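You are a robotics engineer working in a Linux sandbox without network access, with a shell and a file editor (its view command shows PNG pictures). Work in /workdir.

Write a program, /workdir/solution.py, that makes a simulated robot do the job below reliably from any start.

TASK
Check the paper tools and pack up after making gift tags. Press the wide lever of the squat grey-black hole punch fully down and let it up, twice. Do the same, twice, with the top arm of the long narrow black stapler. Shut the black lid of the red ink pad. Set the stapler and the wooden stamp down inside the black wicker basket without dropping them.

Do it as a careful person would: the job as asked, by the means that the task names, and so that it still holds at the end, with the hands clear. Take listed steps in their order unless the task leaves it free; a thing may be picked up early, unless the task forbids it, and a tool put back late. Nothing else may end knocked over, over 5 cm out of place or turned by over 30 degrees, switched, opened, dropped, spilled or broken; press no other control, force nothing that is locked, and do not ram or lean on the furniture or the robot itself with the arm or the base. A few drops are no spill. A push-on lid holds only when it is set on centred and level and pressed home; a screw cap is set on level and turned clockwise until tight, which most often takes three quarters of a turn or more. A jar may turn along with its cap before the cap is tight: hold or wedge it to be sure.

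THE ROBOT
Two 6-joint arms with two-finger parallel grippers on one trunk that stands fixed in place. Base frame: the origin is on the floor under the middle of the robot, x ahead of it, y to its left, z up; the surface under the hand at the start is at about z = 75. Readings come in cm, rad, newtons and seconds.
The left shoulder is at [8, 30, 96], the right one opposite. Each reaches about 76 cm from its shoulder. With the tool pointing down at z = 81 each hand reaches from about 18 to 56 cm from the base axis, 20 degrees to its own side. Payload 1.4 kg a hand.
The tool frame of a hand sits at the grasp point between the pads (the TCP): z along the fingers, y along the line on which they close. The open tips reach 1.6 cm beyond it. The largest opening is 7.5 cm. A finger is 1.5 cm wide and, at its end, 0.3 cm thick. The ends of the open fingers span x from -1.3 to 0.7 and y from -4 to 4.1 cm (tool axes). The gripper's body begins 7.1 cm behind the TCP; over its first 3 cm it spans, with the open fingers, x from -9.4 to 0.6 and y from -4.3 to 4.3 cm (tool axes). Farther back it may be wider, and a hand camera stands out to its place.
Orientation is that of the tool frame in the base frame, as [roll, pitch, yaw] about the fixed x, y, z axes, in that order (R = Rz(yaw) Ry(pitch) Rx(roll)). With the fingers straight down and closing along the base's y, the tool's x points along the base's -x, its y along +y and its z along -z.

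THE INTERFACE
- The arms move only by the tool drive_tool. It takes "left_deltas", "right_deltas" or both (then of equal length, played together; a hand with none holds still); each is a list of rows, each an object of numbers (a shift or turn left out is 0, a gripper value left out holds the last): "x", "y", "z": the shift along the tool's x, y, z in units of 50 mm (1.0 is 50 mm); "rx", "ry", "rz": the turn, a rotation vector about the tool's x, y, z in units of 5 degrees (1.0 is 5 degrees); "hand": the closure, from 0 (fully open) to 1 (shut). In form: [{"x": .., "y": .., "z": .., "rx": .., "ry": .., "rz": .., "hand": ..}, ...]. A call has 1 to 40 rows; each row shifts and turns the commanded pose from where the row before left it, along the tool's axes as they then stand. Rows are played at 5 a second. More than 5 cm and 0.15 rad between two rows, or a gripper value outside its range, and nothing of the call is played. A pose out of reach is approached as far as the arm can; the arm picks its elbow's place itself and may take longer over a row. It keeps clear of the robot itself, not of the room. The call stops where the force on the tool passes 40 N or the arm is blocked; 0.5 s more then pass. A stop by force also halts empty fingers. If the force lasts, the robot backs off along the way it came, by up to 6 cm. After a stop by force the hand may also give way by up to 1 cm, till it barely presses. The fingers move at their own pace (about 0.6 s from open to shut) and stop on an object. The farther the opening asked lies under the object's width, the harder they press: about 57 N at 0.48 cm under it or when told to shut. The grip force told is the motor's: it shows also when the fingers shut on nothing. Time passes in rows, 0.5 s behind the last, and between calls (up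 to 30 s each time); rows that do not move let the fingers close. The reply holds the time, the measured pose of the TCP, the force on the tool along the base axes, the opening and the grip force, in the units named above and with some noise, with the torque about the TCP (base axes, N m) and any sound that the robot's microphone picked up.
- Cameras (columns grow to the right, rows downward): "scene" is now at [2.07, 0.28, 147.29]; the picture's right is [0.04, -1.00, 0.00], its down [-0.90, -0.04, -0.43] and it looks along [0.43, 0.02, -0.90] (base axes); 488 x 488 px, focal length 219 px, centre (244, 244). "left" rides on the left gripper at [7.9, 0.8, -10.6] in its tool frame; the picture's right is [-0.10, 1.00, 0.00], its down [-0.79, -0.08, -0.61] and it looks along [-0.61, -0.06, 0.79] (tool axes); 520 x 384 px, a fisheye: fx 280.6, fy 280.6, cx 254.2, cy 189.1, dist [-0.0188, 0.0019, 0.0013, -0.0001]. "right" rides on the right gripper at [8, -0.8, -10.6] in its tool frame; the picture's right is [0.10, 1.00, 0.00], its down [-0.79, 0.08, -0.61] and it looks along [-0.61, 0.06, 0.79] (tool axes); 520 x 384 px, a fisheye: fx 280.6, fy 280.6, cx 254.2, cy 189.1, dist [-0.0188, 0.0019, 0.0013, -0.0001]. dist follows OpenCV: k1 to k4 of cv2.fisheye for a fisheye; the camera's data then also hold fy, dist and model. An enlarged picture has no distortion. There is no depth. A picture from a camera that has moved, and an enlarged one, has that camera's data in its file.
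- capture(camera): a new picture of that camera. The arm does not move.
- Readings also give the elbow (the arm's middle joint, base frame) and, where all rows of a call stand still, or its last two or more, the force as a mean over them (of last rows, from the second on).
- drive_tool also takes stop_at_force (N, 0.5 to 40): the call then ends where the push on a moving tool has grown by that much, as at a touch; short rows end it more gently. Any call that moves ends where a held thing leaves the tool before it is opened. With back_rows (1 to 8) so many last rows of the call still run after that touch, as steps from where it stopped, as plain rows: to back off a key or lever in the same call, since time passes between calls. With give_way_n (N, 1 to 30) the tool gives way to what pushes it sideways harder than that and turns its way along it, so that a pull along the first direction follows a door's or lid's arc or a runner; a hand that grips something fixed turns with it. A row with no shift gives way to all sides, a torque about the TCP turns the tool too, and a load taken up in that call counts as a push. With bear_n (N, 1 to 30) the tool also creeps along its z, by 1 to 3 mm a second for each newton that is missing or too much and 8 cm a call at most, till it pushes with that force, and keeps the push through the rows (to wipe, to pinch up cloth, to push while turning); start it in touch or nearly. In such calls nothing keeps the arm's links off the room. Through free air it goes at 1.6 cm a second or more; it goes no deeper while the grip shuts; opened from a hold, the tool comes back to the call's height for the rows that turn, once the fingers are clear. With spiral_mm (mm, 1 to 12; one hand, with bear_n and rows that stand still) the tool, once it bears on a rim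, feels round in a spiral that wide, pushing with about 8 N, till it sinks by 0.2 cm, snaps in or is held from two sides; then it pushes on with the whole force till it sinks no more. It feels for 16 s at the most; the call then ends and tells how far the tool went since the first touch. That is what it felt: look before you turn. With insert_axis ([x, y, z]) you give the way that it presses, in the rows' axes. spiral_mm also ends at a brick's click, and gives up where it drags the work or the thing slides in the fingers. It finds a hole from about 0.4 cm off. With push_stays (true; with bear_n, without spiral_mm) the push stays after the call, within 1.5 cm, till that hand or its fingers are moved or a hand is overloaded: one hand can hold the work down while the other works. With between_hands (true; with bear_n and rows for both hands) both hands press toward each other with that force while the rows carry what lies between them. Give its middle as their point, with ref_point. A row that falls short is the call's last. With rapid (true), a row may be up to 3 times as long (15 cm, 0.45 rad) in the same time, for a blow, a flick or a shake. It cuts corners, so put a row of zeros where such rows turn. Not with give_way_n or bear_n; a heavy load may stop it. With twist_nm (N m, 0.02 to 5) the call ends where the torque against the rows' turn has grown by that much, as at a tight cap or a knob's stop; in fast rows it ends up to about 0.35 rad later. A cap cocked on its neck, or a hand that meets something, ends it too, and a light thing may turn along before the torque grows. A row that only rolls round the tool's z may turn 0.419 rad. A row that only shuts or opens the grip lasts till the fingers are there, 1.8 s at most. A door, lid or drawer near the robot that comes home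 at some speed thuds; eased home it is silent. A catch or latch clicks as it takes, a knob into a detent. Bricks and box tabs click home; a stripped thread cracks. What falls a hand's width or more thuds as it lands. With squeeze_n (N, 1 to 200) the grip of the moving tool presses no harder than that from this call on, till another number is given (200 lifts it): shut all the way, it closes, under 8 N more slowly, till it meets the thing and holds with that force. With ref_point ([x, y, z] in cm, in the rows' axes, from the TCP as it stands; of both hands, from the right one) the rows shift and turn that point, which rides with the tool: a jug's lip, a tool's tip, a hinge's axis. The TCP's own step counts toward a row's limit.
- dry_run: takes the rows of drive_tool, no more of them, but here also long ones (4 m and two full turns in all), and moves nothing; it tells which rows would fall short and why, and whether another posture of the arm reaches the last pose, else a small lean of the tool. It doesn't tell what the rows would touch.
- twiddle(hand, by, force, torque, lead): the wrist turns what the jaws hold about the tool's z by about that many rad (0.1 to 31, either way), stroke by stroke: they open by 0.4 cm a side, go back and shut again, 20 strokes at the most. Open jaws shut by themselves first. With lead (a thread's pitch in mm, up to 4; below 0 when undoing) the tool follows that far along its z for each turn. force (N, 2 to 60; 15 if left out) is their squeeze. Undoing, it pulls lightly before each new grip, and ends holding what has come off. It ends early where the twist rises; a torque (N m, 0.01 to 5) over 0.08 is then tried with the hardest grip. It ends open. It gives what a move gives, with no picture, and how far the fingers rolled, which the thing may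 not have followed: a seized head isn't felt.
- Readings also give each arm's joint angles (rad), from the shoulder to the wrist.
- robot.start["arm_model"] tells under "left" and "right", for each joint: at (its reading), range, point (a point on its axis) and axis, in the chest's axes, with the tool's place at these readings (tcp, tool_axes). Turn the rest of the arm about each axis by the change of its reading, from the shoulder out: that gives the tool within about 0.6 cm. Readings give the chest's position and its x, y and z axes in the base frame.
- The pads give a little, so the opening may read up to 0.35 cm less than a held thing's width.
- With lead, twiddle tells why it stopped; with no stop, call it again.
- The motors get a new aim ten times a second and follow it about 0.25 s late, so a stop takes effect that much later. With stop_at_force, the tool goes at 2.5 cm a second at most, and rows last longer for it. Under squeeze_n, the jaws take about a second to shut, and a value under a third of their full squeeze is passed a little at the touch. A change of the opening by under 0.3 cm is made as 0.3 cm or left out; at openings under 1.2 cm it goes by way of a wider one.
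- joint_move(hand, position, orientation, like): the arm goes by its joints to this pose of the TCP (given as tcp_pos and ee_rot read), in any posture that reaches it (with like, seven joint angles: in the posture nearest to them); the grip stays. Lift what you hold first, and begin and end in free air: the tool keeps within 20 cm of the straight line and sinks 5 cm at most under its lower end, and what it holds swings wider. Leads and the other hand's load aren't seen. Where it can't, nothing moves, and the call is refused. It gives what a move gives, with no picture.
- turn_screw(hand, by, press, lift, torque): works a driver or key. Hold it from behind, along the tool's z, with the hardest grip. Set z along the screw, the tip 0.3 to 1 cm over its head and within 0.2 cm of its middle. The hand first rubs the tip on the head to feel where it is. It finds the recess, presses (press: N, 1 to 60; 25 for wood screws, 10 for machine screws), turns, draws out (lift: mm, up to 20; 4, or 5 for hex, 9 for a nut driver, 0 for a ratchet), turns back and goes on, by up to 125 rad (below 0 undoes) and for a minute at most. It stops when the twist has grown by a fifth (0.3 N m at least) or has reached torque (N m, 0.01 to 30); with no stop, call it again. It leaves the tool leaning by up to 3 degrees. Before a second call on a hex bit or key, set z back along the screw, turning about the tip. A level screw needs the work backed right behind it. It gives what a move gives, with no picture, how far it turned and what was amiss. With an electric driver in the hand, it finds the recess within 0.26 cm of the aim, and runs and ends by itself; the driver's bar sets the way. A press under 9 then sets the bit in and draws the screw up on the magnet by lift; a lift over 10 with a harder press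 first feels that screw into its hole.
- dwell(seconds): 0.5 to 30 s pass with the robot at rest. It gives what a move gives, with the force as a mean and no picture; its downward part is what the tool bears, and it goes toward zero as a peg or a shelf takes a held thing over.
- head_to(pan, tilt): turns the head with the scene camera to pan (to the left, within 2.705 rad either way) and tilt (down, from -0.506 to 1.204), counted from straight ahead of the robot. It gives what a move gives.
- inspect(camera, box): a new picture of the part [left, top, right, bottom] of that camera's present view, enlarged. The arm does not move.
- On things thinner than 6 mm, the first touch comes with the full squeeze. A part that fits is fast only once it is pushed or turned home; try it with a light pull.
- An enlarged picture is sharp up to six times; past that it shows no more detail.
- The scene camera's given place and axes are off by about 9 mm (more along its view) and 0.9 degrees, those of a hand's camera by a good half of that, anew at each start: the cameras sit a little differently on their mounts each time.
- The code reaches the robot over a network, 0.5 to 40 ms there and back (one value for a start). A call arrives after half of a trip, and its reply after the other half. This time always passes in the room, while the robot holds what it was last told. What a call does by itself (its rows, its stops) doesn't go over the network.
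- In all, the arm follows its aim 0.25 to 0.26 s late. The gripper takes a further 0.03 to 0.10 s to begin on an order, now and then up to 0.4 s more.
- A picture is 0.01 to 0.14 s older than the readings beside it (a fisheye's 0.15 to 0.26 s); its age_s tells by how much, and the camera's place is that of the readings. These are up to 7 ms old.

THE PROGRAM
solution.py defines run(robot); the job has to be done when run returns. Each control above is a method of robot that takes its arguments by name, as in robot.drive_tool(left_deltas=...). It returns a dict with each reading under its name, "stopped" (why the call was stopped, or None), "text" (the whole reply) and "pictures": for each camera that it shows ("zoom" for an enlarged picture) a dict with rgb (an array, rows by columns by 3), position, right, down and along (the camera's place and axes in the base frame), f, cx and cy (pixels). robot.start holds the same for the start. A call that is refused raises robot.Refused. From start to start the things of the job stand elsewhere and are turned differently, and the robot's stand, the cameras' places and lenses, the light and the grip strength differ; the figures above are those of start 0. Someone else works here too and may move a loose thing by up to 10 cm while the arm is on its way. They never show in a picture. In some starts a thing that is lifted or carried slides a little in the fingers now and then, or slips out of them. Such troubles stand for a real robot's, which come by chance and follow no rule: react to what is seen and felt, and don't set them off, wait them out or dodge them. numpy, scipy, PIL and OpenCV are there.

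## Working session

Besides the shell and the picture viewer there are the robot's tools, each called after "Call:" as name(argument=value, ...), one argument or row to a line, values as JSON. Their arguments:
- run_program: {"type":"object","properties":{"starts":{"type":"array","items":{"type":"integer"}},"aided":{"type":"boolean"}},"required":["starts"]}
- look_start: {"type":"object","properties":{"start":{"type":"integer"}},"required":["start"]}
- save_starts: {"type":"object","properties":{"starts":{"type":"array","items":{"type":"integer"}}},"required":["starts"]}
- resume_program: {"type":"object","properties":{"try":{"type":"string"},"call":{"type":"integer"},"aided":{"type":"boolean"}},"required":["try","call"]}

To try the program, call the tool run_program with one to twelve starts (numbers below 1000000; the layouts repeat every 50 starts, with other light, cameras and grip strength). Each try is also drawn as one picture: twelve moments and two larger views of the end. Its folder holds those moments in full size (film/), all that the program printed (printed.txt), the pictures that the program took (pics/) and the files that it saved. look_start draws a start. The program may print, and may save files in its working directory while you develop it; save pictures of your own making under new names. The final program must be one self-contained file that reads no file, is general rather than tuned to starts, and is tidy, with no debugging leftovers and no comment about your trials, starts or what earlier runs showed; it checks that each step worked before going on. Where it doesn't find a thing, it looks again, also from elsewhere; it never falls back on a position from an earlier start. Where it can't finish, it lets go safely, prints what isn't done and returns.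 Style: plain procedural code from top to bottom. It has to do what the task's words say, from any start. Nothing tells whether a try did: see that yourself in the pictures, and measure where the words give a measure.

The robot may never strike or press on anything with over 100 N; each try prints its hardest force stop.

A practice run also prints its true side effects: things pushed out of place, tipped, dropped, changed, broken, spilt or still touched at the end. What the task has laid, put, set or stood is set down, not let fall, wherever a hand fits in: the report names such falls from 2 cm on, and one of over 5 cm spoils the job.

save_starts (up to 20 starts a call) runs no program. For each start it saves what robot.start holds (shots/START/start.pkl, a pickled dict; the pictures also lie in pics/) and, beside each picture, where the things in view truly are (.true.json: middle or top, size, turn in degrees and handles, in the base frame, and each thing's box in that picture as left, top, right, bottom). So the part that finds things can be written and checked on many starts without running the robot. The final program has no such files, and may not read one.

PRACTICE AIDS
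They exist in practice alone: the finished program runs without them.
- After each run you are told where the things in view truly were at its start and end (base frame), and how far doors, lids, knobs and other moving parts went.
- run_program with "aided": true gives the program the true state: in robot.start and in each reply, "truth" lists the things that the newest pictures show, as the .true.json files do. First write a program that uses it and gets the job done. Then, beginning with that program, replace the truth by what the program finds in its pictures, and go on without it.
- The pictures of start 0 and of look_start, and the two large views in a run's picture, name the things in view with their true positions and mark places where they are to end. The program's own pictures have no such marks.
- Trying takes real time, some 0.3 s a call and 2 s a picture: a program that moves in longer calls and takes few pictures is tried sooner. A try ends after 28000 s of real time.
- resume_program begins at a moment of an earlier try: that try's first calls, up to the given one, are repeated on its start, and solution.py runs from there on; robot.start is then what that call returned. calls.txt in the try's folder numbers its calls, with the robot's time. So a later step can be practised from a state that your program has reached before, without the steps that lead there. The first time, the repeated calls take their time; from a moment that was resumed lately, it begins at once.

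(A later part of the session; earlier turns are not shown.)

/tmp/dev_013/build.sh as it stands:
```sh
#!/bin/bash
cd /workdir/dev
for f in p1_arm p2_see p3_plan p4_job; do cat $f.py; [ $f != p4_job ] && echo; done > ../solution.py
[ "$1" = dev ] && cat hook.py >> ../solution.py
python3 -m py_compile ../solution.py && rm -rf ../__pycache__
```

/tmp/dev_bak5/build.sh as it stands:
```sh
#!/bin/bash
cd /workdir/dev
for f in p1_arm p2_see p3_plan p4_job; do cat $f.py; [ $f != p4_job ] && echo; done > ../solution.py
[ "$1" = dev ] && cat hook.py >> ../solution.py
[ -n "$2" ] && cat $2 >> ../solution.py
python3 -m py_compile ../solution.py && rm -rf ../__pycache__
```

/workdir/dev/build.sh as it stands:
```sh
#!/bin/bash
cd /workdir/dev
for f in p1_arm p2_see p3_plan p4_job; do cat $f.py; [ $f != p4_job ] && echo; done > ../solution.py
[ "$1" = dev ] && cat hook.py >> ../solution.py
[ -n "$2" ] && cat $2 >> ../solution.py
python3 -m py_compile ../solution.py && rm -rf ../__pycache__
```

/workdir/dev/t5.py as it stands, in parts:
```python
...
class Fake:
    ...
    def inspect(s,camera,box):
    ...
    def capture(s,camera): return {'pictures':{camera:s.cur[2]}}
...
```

Call:
run_program(
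  starts=[40,41,42,43,44,45,46,47,48,49],
)

```text
start 40: the program ran to its end; ended at 343 s after 188 calls; force stops 0; side effects: none; picture: runs/041_start40/film.png
truly, at the start (base frame, cm): hole punch lever middle [38.0, -15.0, 80.8], turned to -0.0 degrees (shut 0.0, open 16.0); stapler arm middle [42.4, -0.7, 79.1], turned to -0.0 degrees (shut 0.0, open 9.0); ink pad lid middle [56.9, -19.0, 79.4], turned to 100.0 degrees (shut 0.0, open 180.0); stapler middle [42.3, -0.6, 76.6], turned -29.0 degrees; boo basket middle [50.0, 25.0, 84.6], turned 0.0 degrees; boo stamp middle [56.3, 5.4, 78.6], turned 15.0 degrees; hole punch middle [37.0, -15.0, 76.9], turned 90.0 degrees; ink pad middle [52.0, -19.0, 75.7], turned -90.0 degrees; pouch of peanut butter cups middle [65.5, -37.5, 84.7], turned -112.0 degrees; tumbler lid middle [63.5, -56.5, 92.0], turned -80.0 degrees; halloween tumbler middle [63.5, -56.5, 83.6], turned -80.0 degrees; wooden gift tag middle [40.0, 65.0, 75.2], turned -90.0 degrees; straw middle [55.8, -65.0, 75.4], turned -87.0 degrees; wooden gift tag middle [60.0, 65.0, 75.2], turned -90.0 degrees; pouch of crispy chocolates middle [80.0, -46.5, 84.5], turned -102.0 degrees
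truly, at the end (base frame, cm): hole punch lever middle [38.0, -15.0, 80.8], turned to -0.0 degrees (shut 0.0, open 16.0); stapler arm middle [53.7, 22.2, 79.7], turned to -0.0 degrees (shut 0.0, open 9.0); ink pad lid middle [51.9, -19.0, 76.7], turned to -0.0 degrees (shut 0.0, open 180.0); stapler middle [53.6, 22.2, 77.2], turned 1.0 degrees; boo basket middle [50.1, 25.0, 84.6], turned 0.0 degrees; boo stamp middle [42.0, 28.4, 79.2], turned 74.0 degrees; wooden gift tag middle [40.0, 65.0, 75.2], turned -90.0 degrees; tumbler lid middle [63.5, -56.5, 92.0], turned -80.0 degrees; halloween tumbler middle [63.5, -56.5, 83.6], turned -80.0 degrees; straw middle [55.8, -65.0, 75.4], turned -87.0 degrees; pouch of peanut butter cups middle [65.5, -37.5, 84.7], turned -112.0 degrees; hole punch middle [37.0, -15.0, 76.9], turned 90.0 degrees; wooden gift tag middle [60.0, 65.0, 75.2], turned -90.0 degrees; ink pad middle [51.9, -19.0, 75.7], turned -90.0 degrees
truly, parts that move: hole punch lever turns from 0 (shut) to 16 (open) degrees: -0 at the start, -0 to 16 on the way, -0 at the end; stapler arm turns from 0 (shut) to 9 (open) degrees: -0 at the start, -0 to 9 on the way, -0 at the end; ink pad lid turns from 0 (shut) to 180 (open) degrees: 100 at the start, -0 to 100 on the way, -0 at the end; bath bomb box flap turns from 0 (shut) to 150 (open) degrees: 0 at the start, 0 to 0 on the way, 0 at the end
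All done.

start 41: the program ran to its end; ended at 347 s after 179 calls; force stops 0; side effects: none; picture: runs/041_start41/film.png
truly, at the start (base frame, cm): hole punch lever middle [43.0, -10.0, 80.8], turned to -0.0 degrees (shut 0.0, open 16.0); stapler arm middle [45.0, 7.8, 79.1], turned to -0.0 degrees (shut 0.0, open 9.0); ink pad lid middle [61.9, -14.0, 79.4], turned to 100.0 degrees (shut 0.0, open 180.0); stapler middle [44.9, 7.8, 76.6], turned -2.0 degrees; boo basket middle [55.0, 30.0, 84.6], turned 0.0 degrees; boo stamp middle [62.1, -1.4, 78.6], turned -116.0 degrees; hole punch middle [42.0, -10.0, 76.9], turned 90.0 degrees; ink pad middle [57.0, -14.0, 75.7], turned -90.0 degrees; pouch of peanut butter cups middle [70.5, -32.5, 84.7], turned -112.0 degrees; tumbler lid middle [68.5, -51.5, 92.0], turned -80.0 degrees; halloween tumbler middle [68.5, -51.5, 83.6], turned -80.0 degrees; straw middle [60.8, -60.0, 75.4], turned -87.0 degrees; wooden gift tag middle [45.0, 70.0, 75.2], turned -90.0 degrees
truly, at the end (base frame, cm): hole punch lever middle [43.0, -10.0, 80.8], turned to -0.0 degrees (shut 0.0, open 16.0); stapler arm middle [59.6, 32.4, 79.7], turned to -0.0 degrees (shut 0.0, open 9.0); ink pad lid middle [56.8, -14.1, 76.7], turned to -0.0 degrees (shut 0.0, open 180.0); stapler middle [59.5, 32.3, 77.2], turned 15.0 degrees; boo basket middle [55.4, 30.1, 84.6], turned 0.0 degrees; boo stamp middle [65.7, 26.2, 79.2], turned -86.0 degrees; wooden gift tag middle [45.0, 70.0, 75.2], turned -90.0 degrees; tumbler lid middle [68.5, -51.5, 92.0], turned -80.0 degrees; straw middle [60.8, -60.0, 75.4], turned -87.0 degrees; halloween tumbler middle [68.5, -51.5, 83.6], turned -80.0 degrees
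truly, parts that move: hole punch lever turns from 0 (shut) to 16 (open) degrees: -0 at the start, -0 to 16 on the way, -0 at the end; stapler arm turns from 0 (shut) to 9 (open) degrees: -0 at the start, -0 to 9 on the way, -0 at the end; ink pad lid turns from 0 (shut) to 180 (open) degrees: 100 at the start, -0 to 100 on the way, -0 at the end; bath bomb box flap turns from 0 (shut) to 150 (open) degrees: 0 at the start, 0 to 0 on the way, 0 at the end
All done.

start 42: the program ran to its end; ended at 319 s after 177 calls; force stops 0; side effects: none; picture: runs/041_start42/film.png
truly, at the start (base frame, cm): hole punch lever middle [43.0, -10.0, 80.8], turned to -0.0 degrees (shut 0.0, open 16.0); stapler arm middle [43.7, 3.5, 79.1], turned to -0.0 degrees (shut 0.0, open 9.0); ink pad lid middle [61.9, -14.0, 79.4], turned to 100.0 degrees (shut 0.0, open 180.0); stapler middle [43.8, 3.6, 76.6], turned -139.0 degrees; boo basket middle [48.7, 39.7, 84.6], turned -179.0 degrees; boo stamp middle [60.2, 9.2, 78.6], turned 170.0 degrees; hole punch middle [42.0, -10.0, 76.9], turned 90.0 degrees; ink pad middle [57.0, -14.0, 75.7], turned -90.0 degrees; pouch of peanut butter cups middle [70.5, -32.5, 84.7], turned -112.0 degrees; wooden gift tag middle [45.0, 70.0, 75.2], turned -90.0 degrees; tumbler lid middle [68.5, -51.5, 92.0], turned -80.0 degrees; halloween tumbler middle [68.5, -51.5, 83.6], turned -80.0 degrees; straw middle [60.8, -60.0, 75.4], turned -87.0 degrees; wooden gift tag middle [65.0, 70.0, 75.2], turned -90.0 degrees
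truly, at the end (base frame, cm): hole punch lever middle [43.0, -10.0, 80.8], turned to -0.0 degrees (shut 0.0, open 16.0); stapler arm middle [52.6, 36.1, 79.7], turned to -0.0 degrees (shut 0.0, open 9.0); ink pad lid middle [56.8, -14.0, 76.7], turned to -0.0 degrees (shut 0.0, open 180.0); stapler middle [52.7, 36.1, 77.2], turned 176.0 degrees; boo basket middle [48.9, 39.7, 84.6], turned -179.0 degrees; boo stamp middle [51.7, 42.0, 79.2], turned 139.0 degrees; wooden gift tag middle [45.0, 70.0, 75.2], turned -90.0 degrees; tumbler lid middle [68.5, -51.5, 92.0], turned -80.0 degrees; straw middle [60.8, -60.0, 75.4], turned -87.0 degrees; halloween tumbler middle [68.5, -51.5, 83.6], turned -80.0 degrees
truly, parts that move: hole punch lever turns from 0 (shut) to 16 (open) degrees: -0 at the start, -0 to 16 on the way, -0 at the end; stapler arm turns from 0 (shut) to 9 (open) degrees: -0 at the start, -0 to 9 on the way, -0 at the end; ink pad lid turns from 0 (shut) to 180 (open) degrees: 100 at the start, -0 to 100 on the way, -0 at the end; bath bomb box flap turns from 0 (shut) to 150 (open) degrees: 0 at the start, 0 to 0 on the way, 0 at the end
All done.

start 43: the program ran to its end; ended at 306 s after 143 calls; force stops 0; side effects: none; picture: runs/041_start43/film.png
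truly, at the start (base frame, cm): hole punch lever middle [48.0, -15.0, 80.8], turned to -0.0 degrees (shut 0.0, open 16.0); stapler arm middle [55.5, 4.1, 79.1], turned to -0.0 degrees (shut 0.0, open 9.0); ink pad lid middle [66.9, -19.0, 79.4], turned to 100.0 degrees (shut 0.0, open 180.0); stapler middle [55.6, 4.2, 76.6], turned -150.0 degrees; boo basket middle [57.7, 29.8, 84.6], turned -89.0 degrees; boo stamp middle [66.1, -8.2, 78.6], turned 81.0 degrees; hole punch middle [47.0, -15.0, 76.9], turned 90.0 degrees; ink pad middle [62.0, -19.0, 75.7], turned -90.0 degrees; pouch of peanut butter cups middle [75.5, -37.5, 84.7], turned -112.0 degrees; wooden gift tag middle [50.0, 65.0, 75.2], turned -90.0 degrees; halloween tumbler middle [73.5, -56.5, 83.6], turned -80.0 degrees; tumbler lid middle [73.5, -56.5, 92.0], turned -80.0 degrees
truly, at the end (base frame, cm): hole punch lever middle [48.0, -15.0, 80.8], turned to -0.0 degrees (shut 0.0, open 16.0); stapler arm middle [50.1, 8.2, 79.1], turned to -0.0 degrees (shut 0.0, open 9.0); ink pad lid middle [66.9, -19.0, 79.4], turned to 100.0 degrees (shut 0.0, open 180.0); stapler middle [50.1, 8.3, 76.6], turned -133.0 degrees; boo basket middle [57.6, 31.2, 84.6], turned -91.0 degrees; boo stamp middle [66.1, -8.2, 78.6], turned 81.0 degrees; wooden gift tag middle [50.0, 65.0, 75.2], turned -90.0 degrees
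truly, parts that move: hole punch lever turns from 0 (shut) to 16 (open) degrees: -0 at the start, -0 to 16 on the way, -0 at the end; stapler arm turns from 0 (shut) to 9 (open) degrees: -0 at the start, -0 to 0.7 on the way, -0 at the end; ink pad lid turns from 0 (shut) to 180 (open) degrees: 100 at the start, 100 to 100 on the way, 100 at the end; bath bomb box flap turns from 0 (shut) to 150 (open) degrees: 0 at the start, 0 to 0 on the way, 0 at the end
Not done: press the stapler twice; shut the ink pad; set the stapler in the basket; set the stamp in the basket

start 44: the program ran to its end; ended at 322 s after 179 calls; force stops 0; side effects: none; picture: runs/041_start44/film.png
truly, at the start (base frame, cm): hole punch lever middle [43.0, -15.0, 80.8], turned to -0.0 degrees (shut 0.0, open 16.0); stapler arm middle [44.7, 5.0, 79.1], turned to -0.0 degrees (shut 0.0, open 9.0); ink pad lid middle [61.9, -19.0, 79.4], turned to 100.0 degrees (shut 0.0, open 180.0); stapler middle [44.6, 5.0, 76.6], turned -17.0 degrees; boo basket middle [52.9, 38.6, 84.6], turned -144.0 degrees; boo stamp middle [57.7, -0.8, 78.6], turned -14.0 degrees; hole punch middle [42.0, -15.0, 76.9], turned 90.0 degrees; ink pad middle [57.0, -19.0, 75.7], turned -90.0 degrees; pouch of peanut butter cups middle [70.5, -37.5, 84.7], turned -112.0 degrees; wooden gift tag middle [45.0, 65.0, 75.2], turned -90.0 degrees; tumbler lid middle [68.5, -56.5, 92.0], turned -80.0 degrees; halloween tumbler middle [68.5, -56.5, 83.6], turned -80.0 degrees; wooden gift tag middle [65.0, 65.0, 75.2], turned -90.0 degrees; black bath bomb box middle [79.8, 0.2, 80.4], turned -79.0 degrees; straw middle [60.8, -65.0, 75.4], turned -87.0 degrees
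truly, at the end (base frame, cm): hole punch lever middle [43.0, -15.0, 80.8], turned to -0.0 degrees (shut 0.0, open 16.0); stapler arm middle [55.2, 40.8, 79.7], turned to -0.0 degrees (shut 0.0, open 9.0); ink pad lid middle [56.8, -19.0, 76.7], turned to -0.0 degrees (shut 0.0, open 180.0); stapler middle [55.0, 40.7, 77.2], turned 42.0 degrees; boo basket middle [53.1, 38.7, 84.6], turned -144.0 degrees; boo stamp middle [47.8, 29.7, 79.2], turned -60.0 degrees; wooden gift tag middle [45.0, 65.0, 75.2], turned -90.0 degrees; tumbler lid middle [68.5, -56.5, 92.0], turned -80.0 degrees; hole punch middle [42.0, -15.0, 76.9], turned 90.0 degrees; halloween tumbler middle [68.5, -56.5, 83.6], turned -80.0 degrees; straw middle [60.8, -65.0, 75.4], turned -87.0 degrees
truly, parts that move: hole punch lever turns from 0 (shut) to 16 (open) degrees: -0 at the start, -0 to 16 on the way, -0 at the end; stapler arm turns from 0 (shut) to 9 (open) degrees: -0 at the start, -0 to 9 on the way, -0 at the end; ink pad lid turns from 0 (shut) to 180 (open) degrees: 100 at the start, -0 to 100 on the way, -0 at the end; bath bomb box flap turns from 0 (shut) to 150 (open) degrees: 0 at the start, 0 to 0 on the way, 0 at the end
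All done.

start 45: the program ran to its end; ended at 411 s after 209 calls; force stops 0; side effects: none; picture: runs/041_start45/film.png
truly, at the start (base frame, cm): hole punch lever middle [43.0, -20.0, 80.8], turned to -0.0 degrees (shut 0.0, open 16.0); stapler arm middle [41.2, -3.6, 79.1], turned to -0.0 degrees (shut 0.0, open 9.0); ink pad lid middle [61.9, -24.0, 79.4], turned to 100.0 degrees (shut 0.0, open 180.0); stapler middle [41.3, -3.5, 76.6], turned -154.0 degrees; boo basket middle [55.0, 20.0, 84.6], turned 0.0 degrees; boo stamp middle [61.4, -2.0, 78.6], turned 176.0 degrees; hole punch middle [42.0, -20.0, 76.9], turned 90.0 degrees; ink pad middle [57.0, -24.0, 75.7], turned -90.0 degrees; wooden gift tag middle [45.0, 60.0, 75.2], turned -90.0 degrees; pouch of peanut butter cups middle [70.5, -42.5, 84.7], turned -112.0 degrees; wooden gift tag middle [65.0, 60.0, 75.2], turned -90.0 degrees; tumbler lid middle [68.5, -61.5, 92.0], turned -80.0 degrees; halloween tumbler middle [68.5, -61.5, 83.6], turned -80.0 degrees
truly, at the end (base frame, cm): hole punch lever middle [43.0, -20.0, 80.8], turned to -0.0 degrees (shut 0.0, open 16.0); stapler arm middle [59.7, 19.2, 79.7], turned to -0.0 degrees (shut 0.0, open 9.0); ink pad lid middle [56.9, -24.0, 76.7], turned to -0.0 degrees (shut 0.0, open 180.0); stapler middle [59.8, 19.2, 77.2], turned 176.0 degrees; boo basket middle [55.4, 20.0, 84.6], turned 0.0 degrees; boo stamp middle [48.0, 15.1, 79.2], turned -155.0 degrees; wooden gift tag middle [45.0, 60.0, 75.2], turned -90.0 degrees; hole punch middle [42.0, -20.0, 76.9], turned 90.0 degrees; tumbler lid middle [68.5, -61.5, 92.0], turned -80.0 degrees; halloween tumbler middle [68.5, -61.5, 83.6], turned -80.0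 degrees; ink pad middle [56.9, -24.0, 75.7], turned -90.0 degrees
truly, parts that move: hole punch lever turns from 0 (shut) to 16 (open) degrees: -0 at the start, -0 to 16 on the way, -0 at the end; stapler arm turns from 0 (shut) to 9 (open) degrees: -0 at the start, -0 to 9 on the way, -0 at the end; ink pad lid turns from 0 (shut) to 180 (open) degrees: 100 at the start, -0 to 100 on the way, -0 at the end; bath bomb box flap turns from 0 (shut) to 150 (open) degrees: 0 at the start, 0 to 0 on the way, 0 at the end
All done.

start 46: the program ran to its end; ended at 319 s after 162 calls; force stops 0; side effects: none; picture: runs/041_start46/film.png
truly, at the start (base frame, cm): hole punch lever middle [38.0, -15.0, 80.8], turned to -0.0 degrees (shut 0.0, open 16.0); stapler arm middle [38.0, 2.2, 79.1], turned to -0.0 degrees (shut 0.0, open 9.0); ink pad lid middle [56.9, -19.0, 79.4], turned to 100.0 degrees (shut 0.0, open 180.0); stapler middle [38.1, 2.2, 76.6], turned 166.0 degrees; boo basket middle [48.4, 27.9, 84.6], turned 95.0 degrees; boo stamp middle [57.1, -6.1, 78.6], turned 47.0 degrees; hole punch middle [37.0, -15.0, 76.9], turned 90.0 degrees; ink pad middle [52.0, -19.0, 75.7], turned -90.0 degrees; pouch of peanut butter cups middle [65.5, -37.5, 84.7], turned -112.0 degrees; tumbler lid middle [63.5, -56.5, 92.0], turned -80.0 degrees; halloween tumbler middle [63.5, -56.5, 83.6], turned -80.0 degrees; wooden gift tag middle [40.0, 65.0, 75.2], turned -90.0 degrees; straw middle [55.8, -65.0, 75.4], turned -87.0 degrees; wooden gift tag middle [60.0, 65.0, 75.2], turned -90.0 degrees; pouch of crispy chocolates middle [80.0, -46.5, 84.5], turned -102.0 degrees
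truly, at the end (base frame, cm): hole punch lever middle [38.0, -15.0, 80.8], turned to -0.0 degrees (shut 0.0, open 16.0); stapler arm middle [49.1, 23.6, 79.7], turned to -0.0 degrees (shut 0.0, open 9.0); ink pad lid middle [51.9, -19.0, 76.7], turned to -0.0 degrees (shut 0.0, open 180.0); stapler middle [49.1, 23.4, 77.2], turned 92.0 degrees; boo basket middle [48.5, 27.9, 84.6], turned 95.0 degrees; boo stamp middle [56.1, 35.5, 79.2], turned 91.0 degrees; wooden gift tag middle [40.0, 65.0, 75.2], turned -90.0 degrees; tumbler lid middle [63.5, -56.5, 92.0], turned -80.0 degrees; halloween tumbler middle [63.5, -56.5, 83.6], turned -80.0 degrees; straw middle [55.8, -65.0, 75.4], turned -87.0 degrees; pouch of peanut butter cups middle [65.5, -37.5, 84.7], turned -112.0 degrees; hole punch middle [37.0, -15.0, 76.9], turned 90.0 degrees; wooden gift tag middle [60.0, 65.0, 75.2], turned -90.0 degrees
truly, parts that move: hole punch lever turns from 0 (shut) to 16 (open) degrees: -0 at the start, -0 to 16 on the way, -0 at the end; stapler arm turns from 0 (shut) to 9 (open) degrees: -0 at the start, -0 to 9 on the way, -0 at the end; ink pad lid turns from 0 (shut) to 180 (open) degrees: 100 at the start, -0 to 100 on the way, -0 at the end; bath bomb box flap turns from 0 (shut) to 150 (open) degrees: 0 at the start, 0 to 0 on the way, 0 at the end
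All done.

start 47: the program ran to its end; ended at 442 s after 222 calls; force stops 0; side effects: none; picture: runs/041_start47/film.png
truly, at the start (base frame, cm): hole punch lever middle [43.0, -15.0, 80.8], turned to -0.0 degrees (shut 0.0, open 16.0); stapler arm middle [43.5, 2.4, 79.1], turned to -0.0 degrees (shut 0.0, open 9.0); ink pad lid middle [61.9, -19.0, 79.4], turned to 100.0 degrees (shut 0.0, open 180.0); stapler middle [43.4, 2.4, 76.6], turned 3.0 degrees; boo basket middle [49.8, 28.9, 84.6], turned 95.0 degrees; boo stamp middle [62.8, -3.9, 78.6], turned -26.0 degrees; hole punch middle [42.0, -15.0, 76.9], turned 90.0 degrees; ink pad middle [57.0, -19.0, 75.7], turned -90.0 degrees; pouch of peanut butter cups middle [70.5, -37.5, 84.7], turned -112.0 degrees; wooden gift tag middle [45.0, 65.0, 75.2], turned -90.0 degrees; tumbler lid middle [68.5, -56.5, 92.0], turned -80.0 degrees; halloween tumbler middle [68.5, -56.5, 83.6], turned -80.0 degrees; straw middle [60.8, -65.0, 75.4], turned -87.0 degrees
truly, at the end (base frame, cm): hole punch lever middle [43.0, -15.0, 80.8], turned to -0.0 degrees (shut 0.0, open 16.0); stapler arm middle [50.0, 24.0, 79.7], turned to -0.0 degrees (shut 0.0, open 9.0); ink pad lid middle [56.7, -19.1, 76.7], turned to -0.0 degrees (shut 0.0, open 180.0); stapler middle [49.9, 24.1, 77.2], turned -86.0 degrees; boo basket middle [49.9, 28.8, 84.6], turned 95.0 degrees; boo stamp middle [50.2, 36.0, 79.2], turned 20.0 degrees; wooden gift tag middle [45.0, 65.0, 75.2], turned -90.0 degrees; tumbler lid middle [68.5, -56.5, 92.0], turned -80.0 degrees; hole punch middle [42.0, -15.0, 76.9], turned 90.0 degrees; halloween tumbler middle [68.5, -56.5, 83.6], turned -80.0 degrees; straw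 middle [60.8, -65.0, 75.4], turned -87.0 degrees
truly, parts that move: hole punch lever turns from 0 (shut) to 16 (open) degrees: -0 at the start, -0 to 16 on the way, -0 at the end; stapler arm turns from 0 (shut) to 9 (open) degrees: -0 at the start, -0 to 9 on the way, -0 at the end; ink pad lid turns from 0 (shut) to 180 (open) degrees: 100 at the start, -0 to 100 on the way, -0 at the end; bath bomb box flap turns from 0 (shut) to 150 (open) degrees: 0 at the start, 0 to 0 on the way, 0 at the end
All done.

start 48: the program ran to its end; ended at 333 s after 176 calls; force stops 0; side effects: none; picture: runs/041_start48/film.png
truly, at the start (base frame, cm): hole punch lever middle [43.0, -20.0, 80.8], turned to -0.0 degrees (shut 0.0, open 16.0); stapler arm middle [40.3, -2.5, 79.1], turned to -0.0 degrees (shut 0.0, open 9.0); ink pad lid middle [61.9, -24.0, 79.4], turned to 100.0 degrees (shut 0.0, open 180.0); stapler middle [40.4, -2.6, 76.6], turned 140.0 degrees; boo basket middle [55.2, 33.2, 84.6], turned 35.0 degrees; boo stamp middle [60.4, 1.3, 78.6], turned 42.0 degrees; hole punch middle [42.0, -20.0, 76.9], turned 90.0 degrees; ink pad middle [57.0, -24.0, 75.7], turned -90.0 degrees; wooden gift tag middle [45.0, 60.0, 75.2], turned -90.0 degrees; pouch of peanut butter cups middle [70.5, -42.5, 84.7], turned -112.0 degrees; wooden gift tag middle [65.0, 60.0, 75.2], turned -90.0 degrees; tumbler lid middle [68.5, -61.5, 92.0], turned -80.0 degrees; halloween tumbler middle [68.5, -61.5, 83.6], turned -80.0 degrees
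truly, at the end (base frame, cm): hole punch lever middle [43.0, -20.0, 80.8], turned to -0.0 degrees (shut 0.0, open 16.0); stapler arm middle [58.0, 33.4, 79.7], turned to -0.0 degrees (shut 0.0, open 9.0); ink pad lid middle [56.8, -24.1, 76.7], turned to -0.0 degrees (shut 0.0, open 180.0); stapler middle [58.1, 33.5, 77.2], turned -146.0 degrees; boo basket middle [55.2, 33.2, 84.6], turned 35.0 degrees; boo stamp middle [50.9, 23.6, 79.2], turned -48.0 degrees; wooden gift tag middle [45.0, 60.0, 75.2], turned -90.0 degrees; hole punch middle [42.0, -20.0, 76.9], turned 90.0 degrees; tumbler lid middle [68.5, -61.5, 92.0], turned -80.0 degrees; ink pad middle [56.8, -24.1, 75.7], turned -90.0 degrees
truly, parts that move: hole punch lever turns from 0 (shut) to 16 (open) degrees: -0 at the start, -0 to 16 on the way, -0 at the end; stapler arm turns from 0 (shut) to 9 (open) degrees: -0 at the start, -0 to 9 on the way, -0 at the end; ink pad lid turns from 0 (shut) to 180 (open) degrees: 100 at the start, -0 to 100 on the way, -0 at the end; bath bomb box flap turns from 0 (shut) to 150 (open) degrees: 0 at the start, 0 to 0 on the way, 0 at the end
All done.

start 49: the simulator could not run this start; take another
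```

View /workdir/runs/041_start43/film.png

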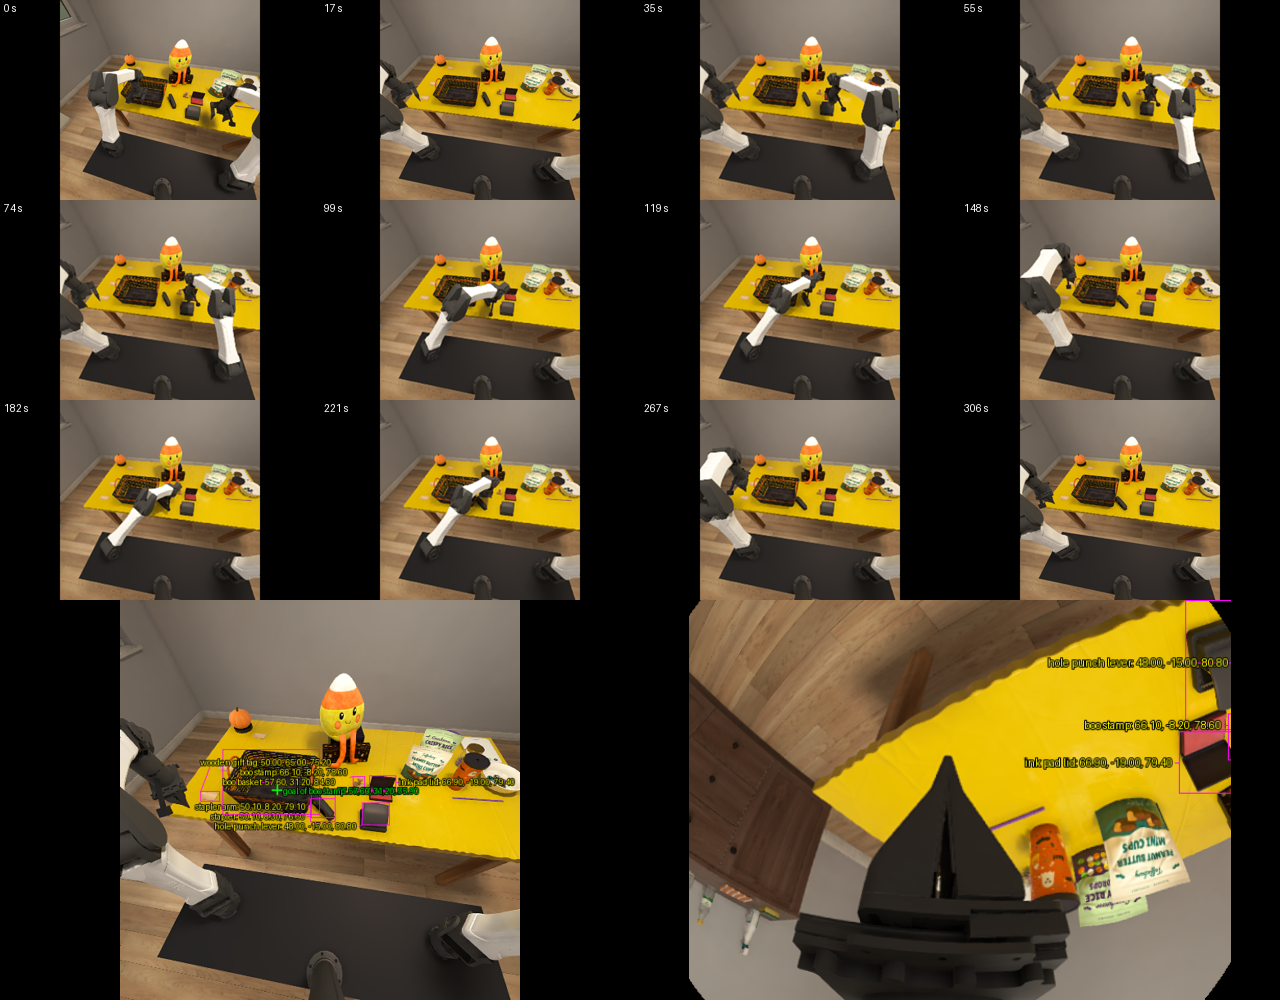

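```bash
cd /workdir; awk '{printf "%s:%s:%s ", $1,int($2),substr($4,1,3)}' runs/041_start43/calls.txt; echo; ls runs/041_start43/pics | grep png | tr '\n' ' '
```

```text
1:2:dri 2:6:dri 3:7:dri 4:7:dri 5:7:cap 6:10:dri 7:14:dri 8:15:dri 9:15:dri 10:15:cap 11:17:hea 12:17:cap 13:17:ins 14:17:ins 15:18:ins 16:19:ins 17:20:ins 18:21:ins 19:23:dri 20:29:dri 21:30:dri 22:30:cap 23:31:dri 24:32:dri 25:33:dri 26:33:cap 27:35:dri 28:37:dri 29:38:dri 30:39:dri 31:40:dri 32:41:dri 33:41:cap 34:42:dri 35:45:dri 36:47:dri 37:49:dri 38:50:dri 39:54:dri 40:56:dri 41:57:dri 42:58:dri 43:59:dri 44:60:dri 45:60:cap 46:62:dri 47:65:dri 48:67:dri 49:68:dri 50:69:dri 51:74:dri 52:76:dri 53:83:dri 54:83:ins 55:84:dri 56:93:dri 57:94:dri 58:94:cap 59:95:dri 60:96:dri 61:97:dri 62:97:cap 63:99:dri 64:103:dri 65:104:dri 66:105:dri 67:106:dri 68:106:cap 69:107:dri 70:112:dri 71:115:dri 72:117:dri 73:119:dri 74:120:dri 75:121:dri 76:122:dri 77:123:dri 78:123:cap 79:124:dri 80:129:dri 81:132:dri 82:137:dri 83:139:dri 84:148:dri 85:150:dri 86:150:ins 87:151:ins 88:153:dri 89:162:dri 90:163:dri 91:163:dri 92:163:cap 93:166:dri 94:172:dri 95:173:dri 96:173:dri 97:173:cap 98:175:dri 99:179:dri 100:181:dri 101:186:dri 102:188:dri 103:197:dri 104:198:dri 105:198:ins 106:201:dri 107:209:dri 108:212:dri 109:212:dri 110:212:cap 111:214:dri 112:221:dri 113:222:dri 114:222:dri 115:222:cap 116:231:dri 117:234:dri 118:234:ins 119:236:dri 120:245:dri 121:247:dri 122:248:dri 123:248:cap 124:250:dri 125:256:dri 126:257:dri 127:258:dri 128:258:cap 129:267:dri 130:269:dri 131:269:ins 132:272:dri 133:280:dri 134:283:dri 135:283:dri 136:283:cap 137:285:dri 138:292:dri 139:293:dri 140:293:dri 141:293:cap 142:302:dri 143:305:dri 
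000_left.png 000_right.png 000_scene.png 006_left.png 012_right.png 014_scene.png 015_zoom.png 016_zoom.png 017_zoom.png 018_zoom.png 019_zoom.png 020_zoom.png 026_right.png 030_right.png 039_right.png 054_right.png 066_zoom.png 071_left.png 075_left.png 083_left.png 095_left.png 106_zoom.png 107_zoom.png 113_left.png 119_left.png 129_zoom.png 135_left.png 141_left.png 145_zoom.png 151_left.png 156_left.png 160_zoom.png 166_left.png 171_left.png 
```

```bash
cd /workdir; python3 - <<'E'
import cv2,numpy as np
n='066_zoom 071_left 075_left 083_left 095_left 106_zoom 113_left 119_left 135_left 141_left 151_left 156_left'.split()
ims=[]
for k in n:
    im=cv2.imread(f'runs/041_start43/pics/{k}.png'); im=cv2.resize(im,(400,296)); cv2.putText(im,k,(5,18),0,.6,(255,255,255),2); ims.append(im)
cv2.imwrite('dev/v.png',np.vstack([np.hstack(ims[i:i+4]) for i in (0,4,8)]))
E
```

```text
(no output)
```

View /workdir/dev/v.png

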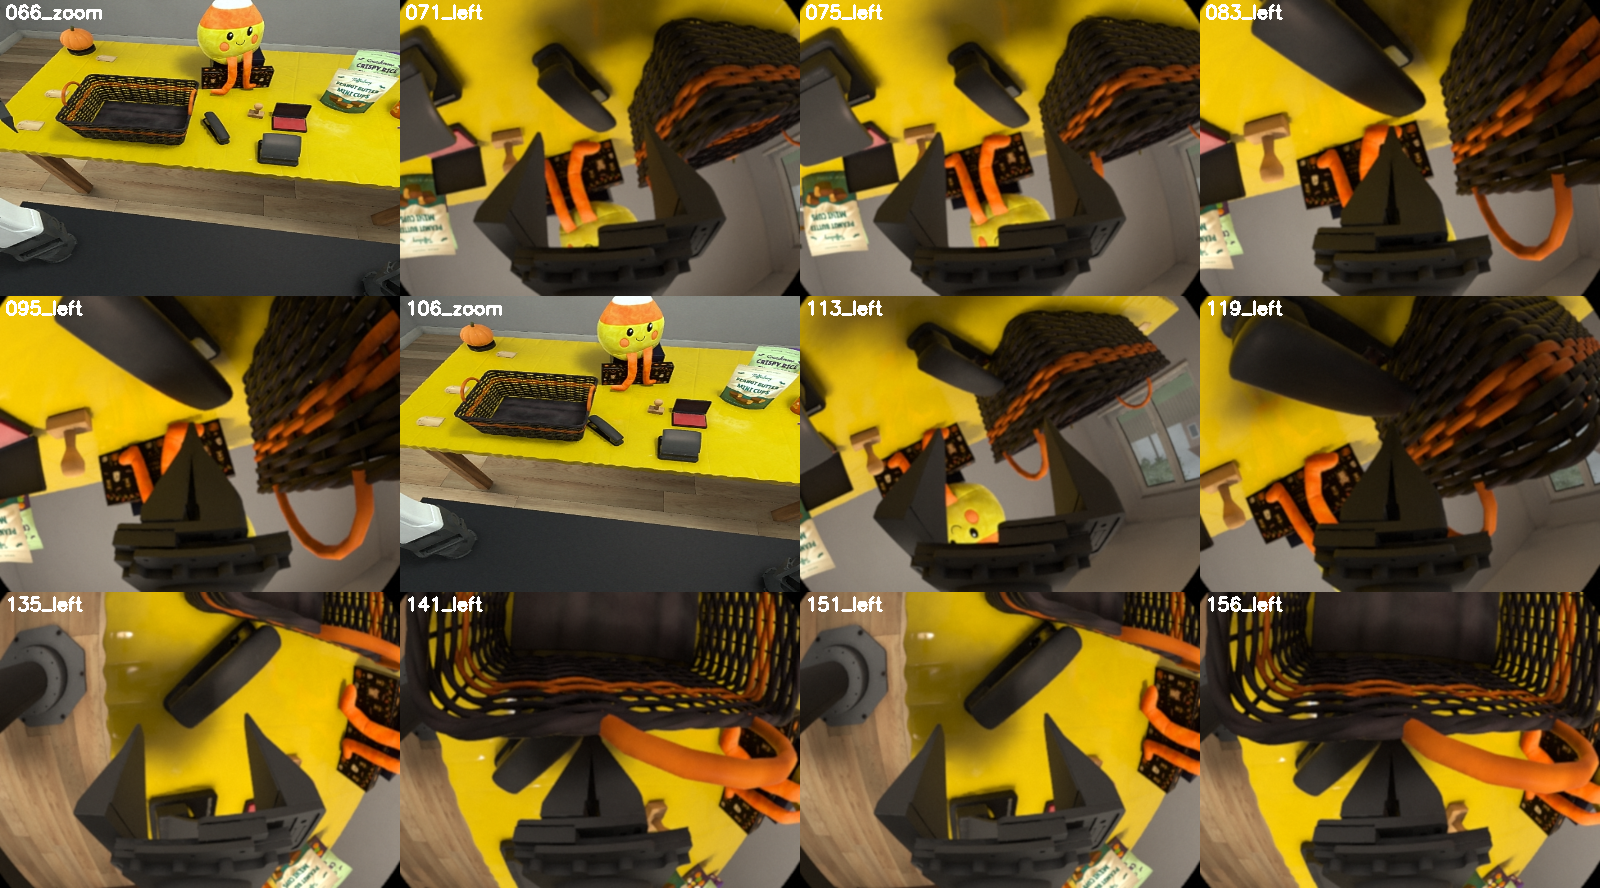

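```bash
cd /workdir; cat > solution.py <<'E'
def run(robot):
    s = robot.start
    print(s["t"], s["left_tcp_pos"], s["left_ee_rot"], s["left_ft_force"], s["left_joint angles"], s["stopped"])
    print([l for l in s["text"].split("\n") if not l.startswith(("left", "right", "t:", "chest", "head"))])
    robot.inspect(camera="scene", box=[120, 130, 340, 310])
    robot.capture(camera="left")
E
sed -n '64,85p' runs/041_start43/calls.txt | tr '\n' ';'
```

```text
64 103.6 s drive_tool;65 104.7 s drive_tool;66 105.6 s drive_tool;67 106.3 s drive_tool;68 106.3 s capture;69 107.6 s drive_tool;70 112.3 s drive_tool;71 115.5 s drive_tool;72 117.2 s drive_tool;73 119.4 s drive_tool;74 120.5 s drive_tool;75 121.6 s drive_tool;76 122.5 s drive_tool;77 123.2 s drive_tool;78 123.3 s capture;79 124.7 s drive_tool;80 129.4 s drive_tool;81 132.1 s drive_tool;82 137.5 s drive_tool;83 139.6 s drive_tool;84 148.2 s drive_tool;85 150.9 s drive_tool;
```

Call:
resume_program(
  try="041_start43",
  call=71,
  aided=true,
)

```text
start 43: the program ran to its end; ended at 116 s after 2 calls; force stops 0; side effects: stapler arm is still touched; picture: runs/042_start43/film.png
truly, at the start (base frame, cm): hole punch lever middle [48.0, -15.0, 80.8], turned to -0.0 degrees (shut 0.0, open 16.0); stapler arm middle [55.5, 4.1, 79.1], turned to -0.0 degrees (shut 0.0, open 9.0); ink pad lid middle [66.9, -19.0, 79.4], turned to 100.0 degrees (shut 0.0, open 180.0); stapler middle [55.6, 4.2, 76.6], turned -150.0 degrees; boo basket middle [57.7, 29.8, 84.6], turned -89.0 degrees; boo stamp middle [66.1, -8.2, 78.6], turned 81.0 degrees; hole punch middle [47.0, -15.0, 76.9], turned 90.0 degrees; ink pad middle [62.0, -19.0, 75.7], turned -90.0 degrees; pouch of peanut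 butter cups middle [75.5, -37.5, 84.7], turned -112.0 degrees; wooden gift tag middle [50.0, 65.0, 75.2], turned -90.0 degrees; halloween tumbler middle [73.5, -56.5, 83.6], turned -80.0 degrees; tumbler lid middle [73.5, -56.5, 92.0], turned -80.0 degrees
truly, at the end (base frame, cm): hole punch lever middle [48.0, -15.0, 80.8], turned to -0.0 degrees (shut 0.0, open 16.0); stapler arm middle [55.1, 4.4, 79.1], turned to -0.0 degrees (shut 0.0, open 9.0); ink pad lid middle [66.9, -19.0, 79.4], turned to 100.0 degrees (shut 0.0, open 180.0); stapler middle [55.2, 4.5, 76.6], turned -149.0 degrees; boo basket middle [57.7, 29.8, 84.6], turned -89.0 degrees; boo stamp middle [66.1, -8.2, 78.6], turned 81.0 degrees; ink pad middle [62.0, -19.0, 75.7], turned -90.0 degrees; hole punch middle [47.0, -15.0, 76.9], turned 90.0 degrees; black bath bomb box middle [84.8, 0.2, 80.4], turned -79.0 degrees; bath bomb box flap middle [87.3, -12.2, 80.3], turned to 0.0 degrees (shut 0.0, open 150.0); navy gift box middle [95.6, 1.6, 81.6], turned -78.0 degrees; navy box lid middle [95.6, 1.6, 86.2], turned -78.0 degrees; candy corn plush toy middle [85.3, 4.2, 89.4]; pouch of peanut butter cups middle [75.5, -37.5, 84.7], turned -112.0 degrees
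truly, parts that move: hole punch lever turns from 0 (shut) to 16 (open) degrees: -0 at the start, -0 to 16 on the way, -0 at the end; stapler arm turns from 0 (shut) to 9 (open) degrees: -0 at the start, -0 to 0.6 on the way, -0 at the end; ink pad lid turns from 0 (shut) to 180 (open) degrees: 100 at the start, 100 to 100 on the way, 100 at the end; bath bomb box flap turns from 0 (shut) to 150 (open) degrees: 0 at the start, 0 to 0 on the way, 0 at the end
115.5 [59.96, 2.28, 79.87] [3.011, 0.749, 3.107] [-0.7, -0.4, 0.0] [0.572, 1.134, 0.0, 0.925, 0.469, 2.047, 0.436] stopped in row 11 (left hand): the arm was blocked (hand on something outside); the commanded pose is now the measured one
['stops so far: 1', 'stopped in row 11 (left hand): the arm was blocked (hand on something outside); the commanded pose is now the measured one']
```

Call:
resume_program(
  try="041_start43",
  call=81,
  aided=true,
)

```text
start 43: the program ran to its end; ended at 132 s after 2 calls; force stops 0; side effects: none; picture: runs/043_start43/film.png
truly, at the start (base frame, cm): hole punch lever middle [48.0, -15.0, 80.8], turned to -0.0 degrees (shut 0.0, open 16.0); stapler arm middle [55.5, 4.1, 79.1], turned to -0.0 degrees (shut 0.0, open 9.0); ink pad lid middle [66.9, -19.0, 79.4], turned to 100.0 degrees (shut 0.0, open 180.0); stapler middle [55.6, 4.2, 76.6], turned -150.0 degrees; boo basket middle [57.7, 29.8, 84.6], turned -89.0 degrees; boo stamp middle [66.1, -8.2, 78.6], turned 81.0 degrees; hole punch middle [47.0, -15.0, 76.9], turned 90.0 degrees; ink pad middle [62.0, -19.0, 75.7], turned -90.0 degrees; pouch of peanut butter cups middle [75.5, -37.5, 84.7], turned -112.0 degrees; wooden gift tag middle [50.0, 65.0, 75.2], turned -90.0 degrees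; halloween tumbler middle [73.5, -56.5, 83.6], turned -80.0 degrees; tumbler lid middle [73.5, -56.5, 92.0], turned -80.0 degrees
truly, at the end (base frame, cm): hole punch lever middle [48.0, -15.0, 80.8], turned to -0.0 degrees (shut 0.0, open 16.0); stapler arm middle [51.8, 7.1, 79.1], turned to -0.0 degrees (shut 0.0, open 9.0); ink pad lid middle [66.9, -19.0, 79.4], turned to 100.0 degrees (shut 0.0, open 180.0); stapler middle [51.8, 7.2, 76.6], turned -133.0 degrees; boo basket middle [57.7, 30.1, 84.6], turned -90.0 degrees; boo stamp middle [66.1, -8.2, 78.6], turned 81.0 degrees; hole punch middle [47.0, -15.0, 76.9], turned 90.0 degrees; ink pad middle [62.0, -19.0, 75.7], turned -90.0 degrees; black bath bomb box middle [84.8, 0.2, 80.4], turned -79.0 degrees; bath bomb box flap middle [87.3, -12.2, 80.3], turned to 0.0 degrees (shut 0.0, open 150.0); navy gift box middle [95.6, 1.6, 81.6], turned -78.0 degrees; navy box lid middle [95.6, 1.6, 86.2], turned -78.0 degrees; candy corn plush toy middle [85.3, 4.2, 89.4]
truly, parts that move: hole punch lever turns from 0 (shut) to 16 (open) degrees: -0 at the start, -0 to -0 on the way, -0 at the end; stapler arm turns from 0 (shut) to 9 (open) degrees: -0 at the start, -0 to -0 on the way, -0 at the end; ink pad lid turns from 0 (shut) to 180 (open) degrees: 100 at the start, 100 to 100 on the way, 100 at the end; bath bomb box flap turns from 0 (shut) to 150 (open) degrees: 0 at the start, 0 to 0 on the way, 0 at the end
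132.1 [56.15, 4.63, 76.83] [2.901, 0.557, 3.03] [-2.3, 1.1, 8.3] [0.569, 1.159, 0.0, 0.929, 0.648, 2.026, 0.431] None
['stops so far: 1']
```

```bash
cd /workdir; dev/build.sh; ls runs/04[23]_start43/pics
```

```text
runs/042_start43/pics:
089_zoom.json
089_zoom.png
090_left.json
090_left.png

runs/043_start43/pics:
103_zoom.json
103_zoom.png
104_left.json
104_left.png
```

```bash
cd /workdir; python3 - <<'E'
import cv2,numpy as np
n='042_start43/pics/089_zoom 042_start43/pics/090_left 043_start43/pics/103_zoom 043_start43/pics/104_left'.split()
ims=[cv2.resize(cv2.imread(f'runs/{k}.png'),(560,430)) for k in n]
cv2.imwrite('dev/v.png',np.vstack([np.hstack(ims[:2]),np.hstack(ims[2:])]))
E
dev/build.sh dev
```

```text
(no output)
```

View /workdir/dev/v.png

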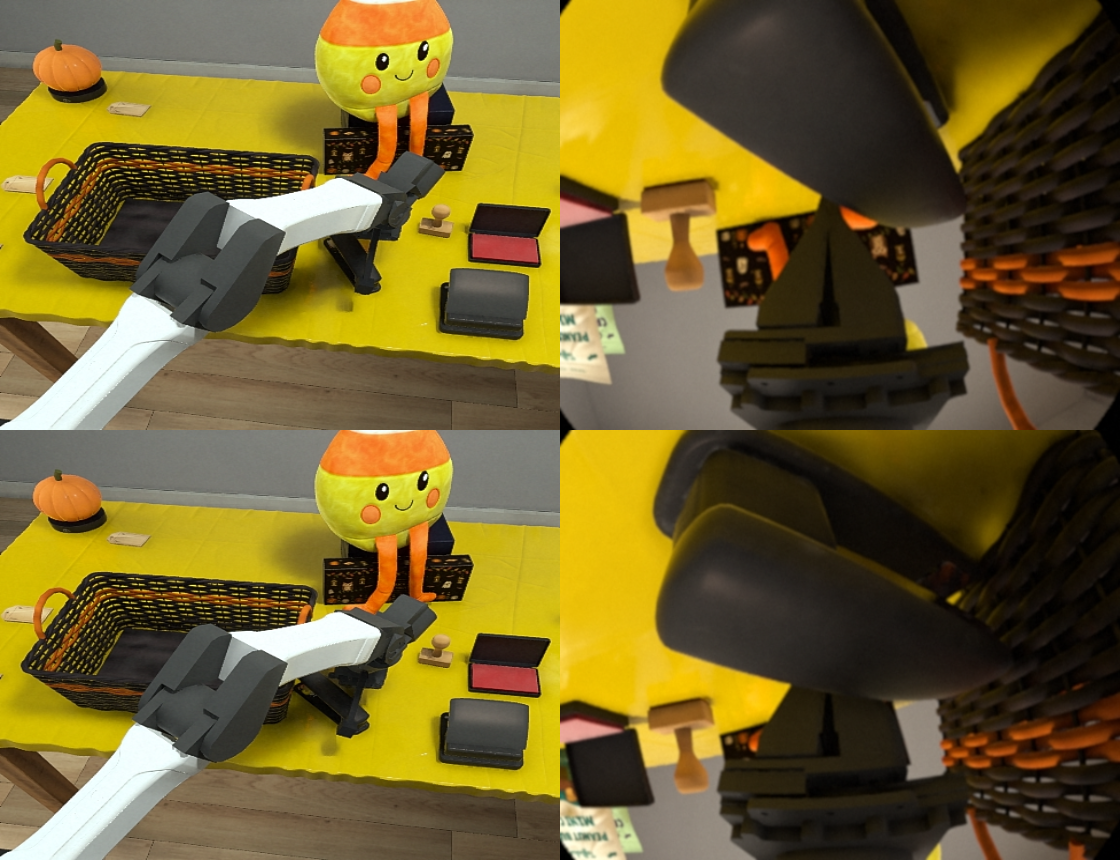

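Call:
run_program(
  starts=[43,93],
  aided=true,
)

```text
start 43: the program ran to its end; ended at 551 s after 248 calls; force stops 0; side effects: none; picture: runs/044_start43/film.png
truly, at the start (base frame, cm): hole punch lever middle [48.0, -15.0, 80.8], turned to -0.0 degrees (shut 0.0, open 16.0); stapler arm middle [55.5, 4.1, 79.1], turned to -0.0 degrees (shut 0.0, open 9.0); ink pad lid middle [66.9, -19.0, 79.4], turned to 100.0 degrees (shut 0.0, open 180.0); stapler middle [55.6, 4.2, 76.6], turned -150.0 degrees; boo basket middle [57.7, 29.8, 84.6], turned -89.0 degrees; boo stamp middle [66.1, -8.2, 78.6], turned 81.0 degrees; hole punch middle [47.0, -15.0, 76.9], turned 90.0 degrees; ink pad middle [62.0, -19.0, 75.7], turned -90.0 degrees; pouch of peanut butter cups middle [75.5, -37.5, 84.7], turned -112.0 degrees; wooden gift tag middle [50.0, 65.0, 75.2], turned -90.0 degrees; halloween tumbler middle [73.5, -56.5, 83.6], turned -80.0 degrees; tumbler lid middle [73.5, -56.5, 92.0], turned -80.0 degrees
truly, at the end (base frame, cm): hole punch lever middle [48.0, -15.0, 80.8], turned to -0.0 degrees (shut 0.0, open 16.0); stapler arm middle [57.2, 27.8, 79.7], turned to -0.0 degrees (shut 0.0, open 9.0); ink pad lid middle [61.9, -19.0, 76.7], turned to -0.0 degrees (shut 0.0, open 180.0); stapler middle [57.2, 27.7, 77.2], turned 96.0 degrees; boo basket middle [57.2, 32.6, 84.6], turned -93.0 degrees; boo stamp middle [56.2, 39.1, 79.2], turned 156.0 degrees; wooden gift tag middle [50.0, 65.0, 75.2], turned -90.0 degrees
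truly, parts that move: hole punch lever turns from 0 (shut) to 16 (open) degrees: -0 at the start, -0 to 16 on the way, -0 at the end; stapler arm turns from 0 (shut) to 9 (open) degrees: -0 at the start, -0 to 9 on the way, -0 at the end; ink pad lid turns from 0 (shut) to 180 (open) degrees: 100 at the start, -0 to 100 on the way, -0 at the end; bath bomb box flap turns from 0 (shut) to 150 (open) degrees: 0 at the start, 0 to 0 on the way, 0 at the end
All done.

start 93: the program ran to its end; ended at 335 s after 160 calls; force stops 2, the hardest at 81 N; side effects: none; picture: runs/044_start93/film.png
truly, at the start (base frame, cm): hole punch lever middle [48.0, -15.0, 80.8], turned to -0.0 degrees (shut 0.0, open 16.0); stapler arm middle [55.5, 4.1, 79.1], turned to -0.0 degrees (shut 0.0, open 9.0); ink pad lid middle [66.9, -19.0, 79.4], turned to 100.0 degrees (shut 0.0, open 180.0); stapler middle [55.6, 4.2, 76.6], turned -150.0 degrees; boo basket middle [57.7, 29.8, 84.6], turned -89.0 degrees; boo stamp middle [66.1, -8.2, 78.6], turned 81.0 degrees; hole punch middle [47.0, -15.0, 76.9], turned 90.0 degrees; ink pad middle [62.0, -19.0, 75.7], turned -90.0 degrees; pouch of peanut butter cups middle [75.5, -37.5, 84.7], turned -112.0 degrees; wooden gift tag middle [50.0, 65.0, 75.2], turned -90.0 degrees; halloween tumbler middle [73.5, -56.5, 83.6], turned -80.0 degrees; tumbler lid middle [73.5, -56.5, 92.0], turned -80.0 degrees
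truly, at the end (base frame, cm): hole punch lever middle [48.0, -15.0, 80.8], turned to -0.0 degrees (shut 0.0, open 16.0); stapler arm middle [47.0, 11.7, 79.1], turned to -0.0 degrees (shut 0.0, open 9.0); ink pad lid middle [66.9, -19.0, 79.4], turned to 100.0 degrees (shut 0.0, open 180.0); stapler middle [47.2, 11.7, 76.6], turned -154.0 degrees; boo basket middle [57.5, 32.8, 84.6], turned -92.0 degrees; boo stamp middle [66.1, -8.2, 78.6], turned 81.0 degrees; wooden gift tag middle [50.0, 65.0, 75.2], turned -90.0 degrees
truly, parts that move: hole punch lever turns from 0 (shut) to 16 (open) degrees: -0 at the start, -0 to 16 on the way, -0 at the end; stapler arm turns from 0 (shut) to 9 (open) degrees: -0 at the start, -0 to 7.9 on the way, -0 at the end; ink pad lid turns from 0 (shut) to 180 (open) degrees: 100 at the start, 100 to 100 on the way, 100 at the end; bath bomb box flap turns from 0 (shut) to 150 (open) degrees: 0 at the start, 0 to 0 on the way, 0 at the end
Not done: press the stapler twice; shut the ink pad; set the stapler in the basket; set the stamp in the basket
```

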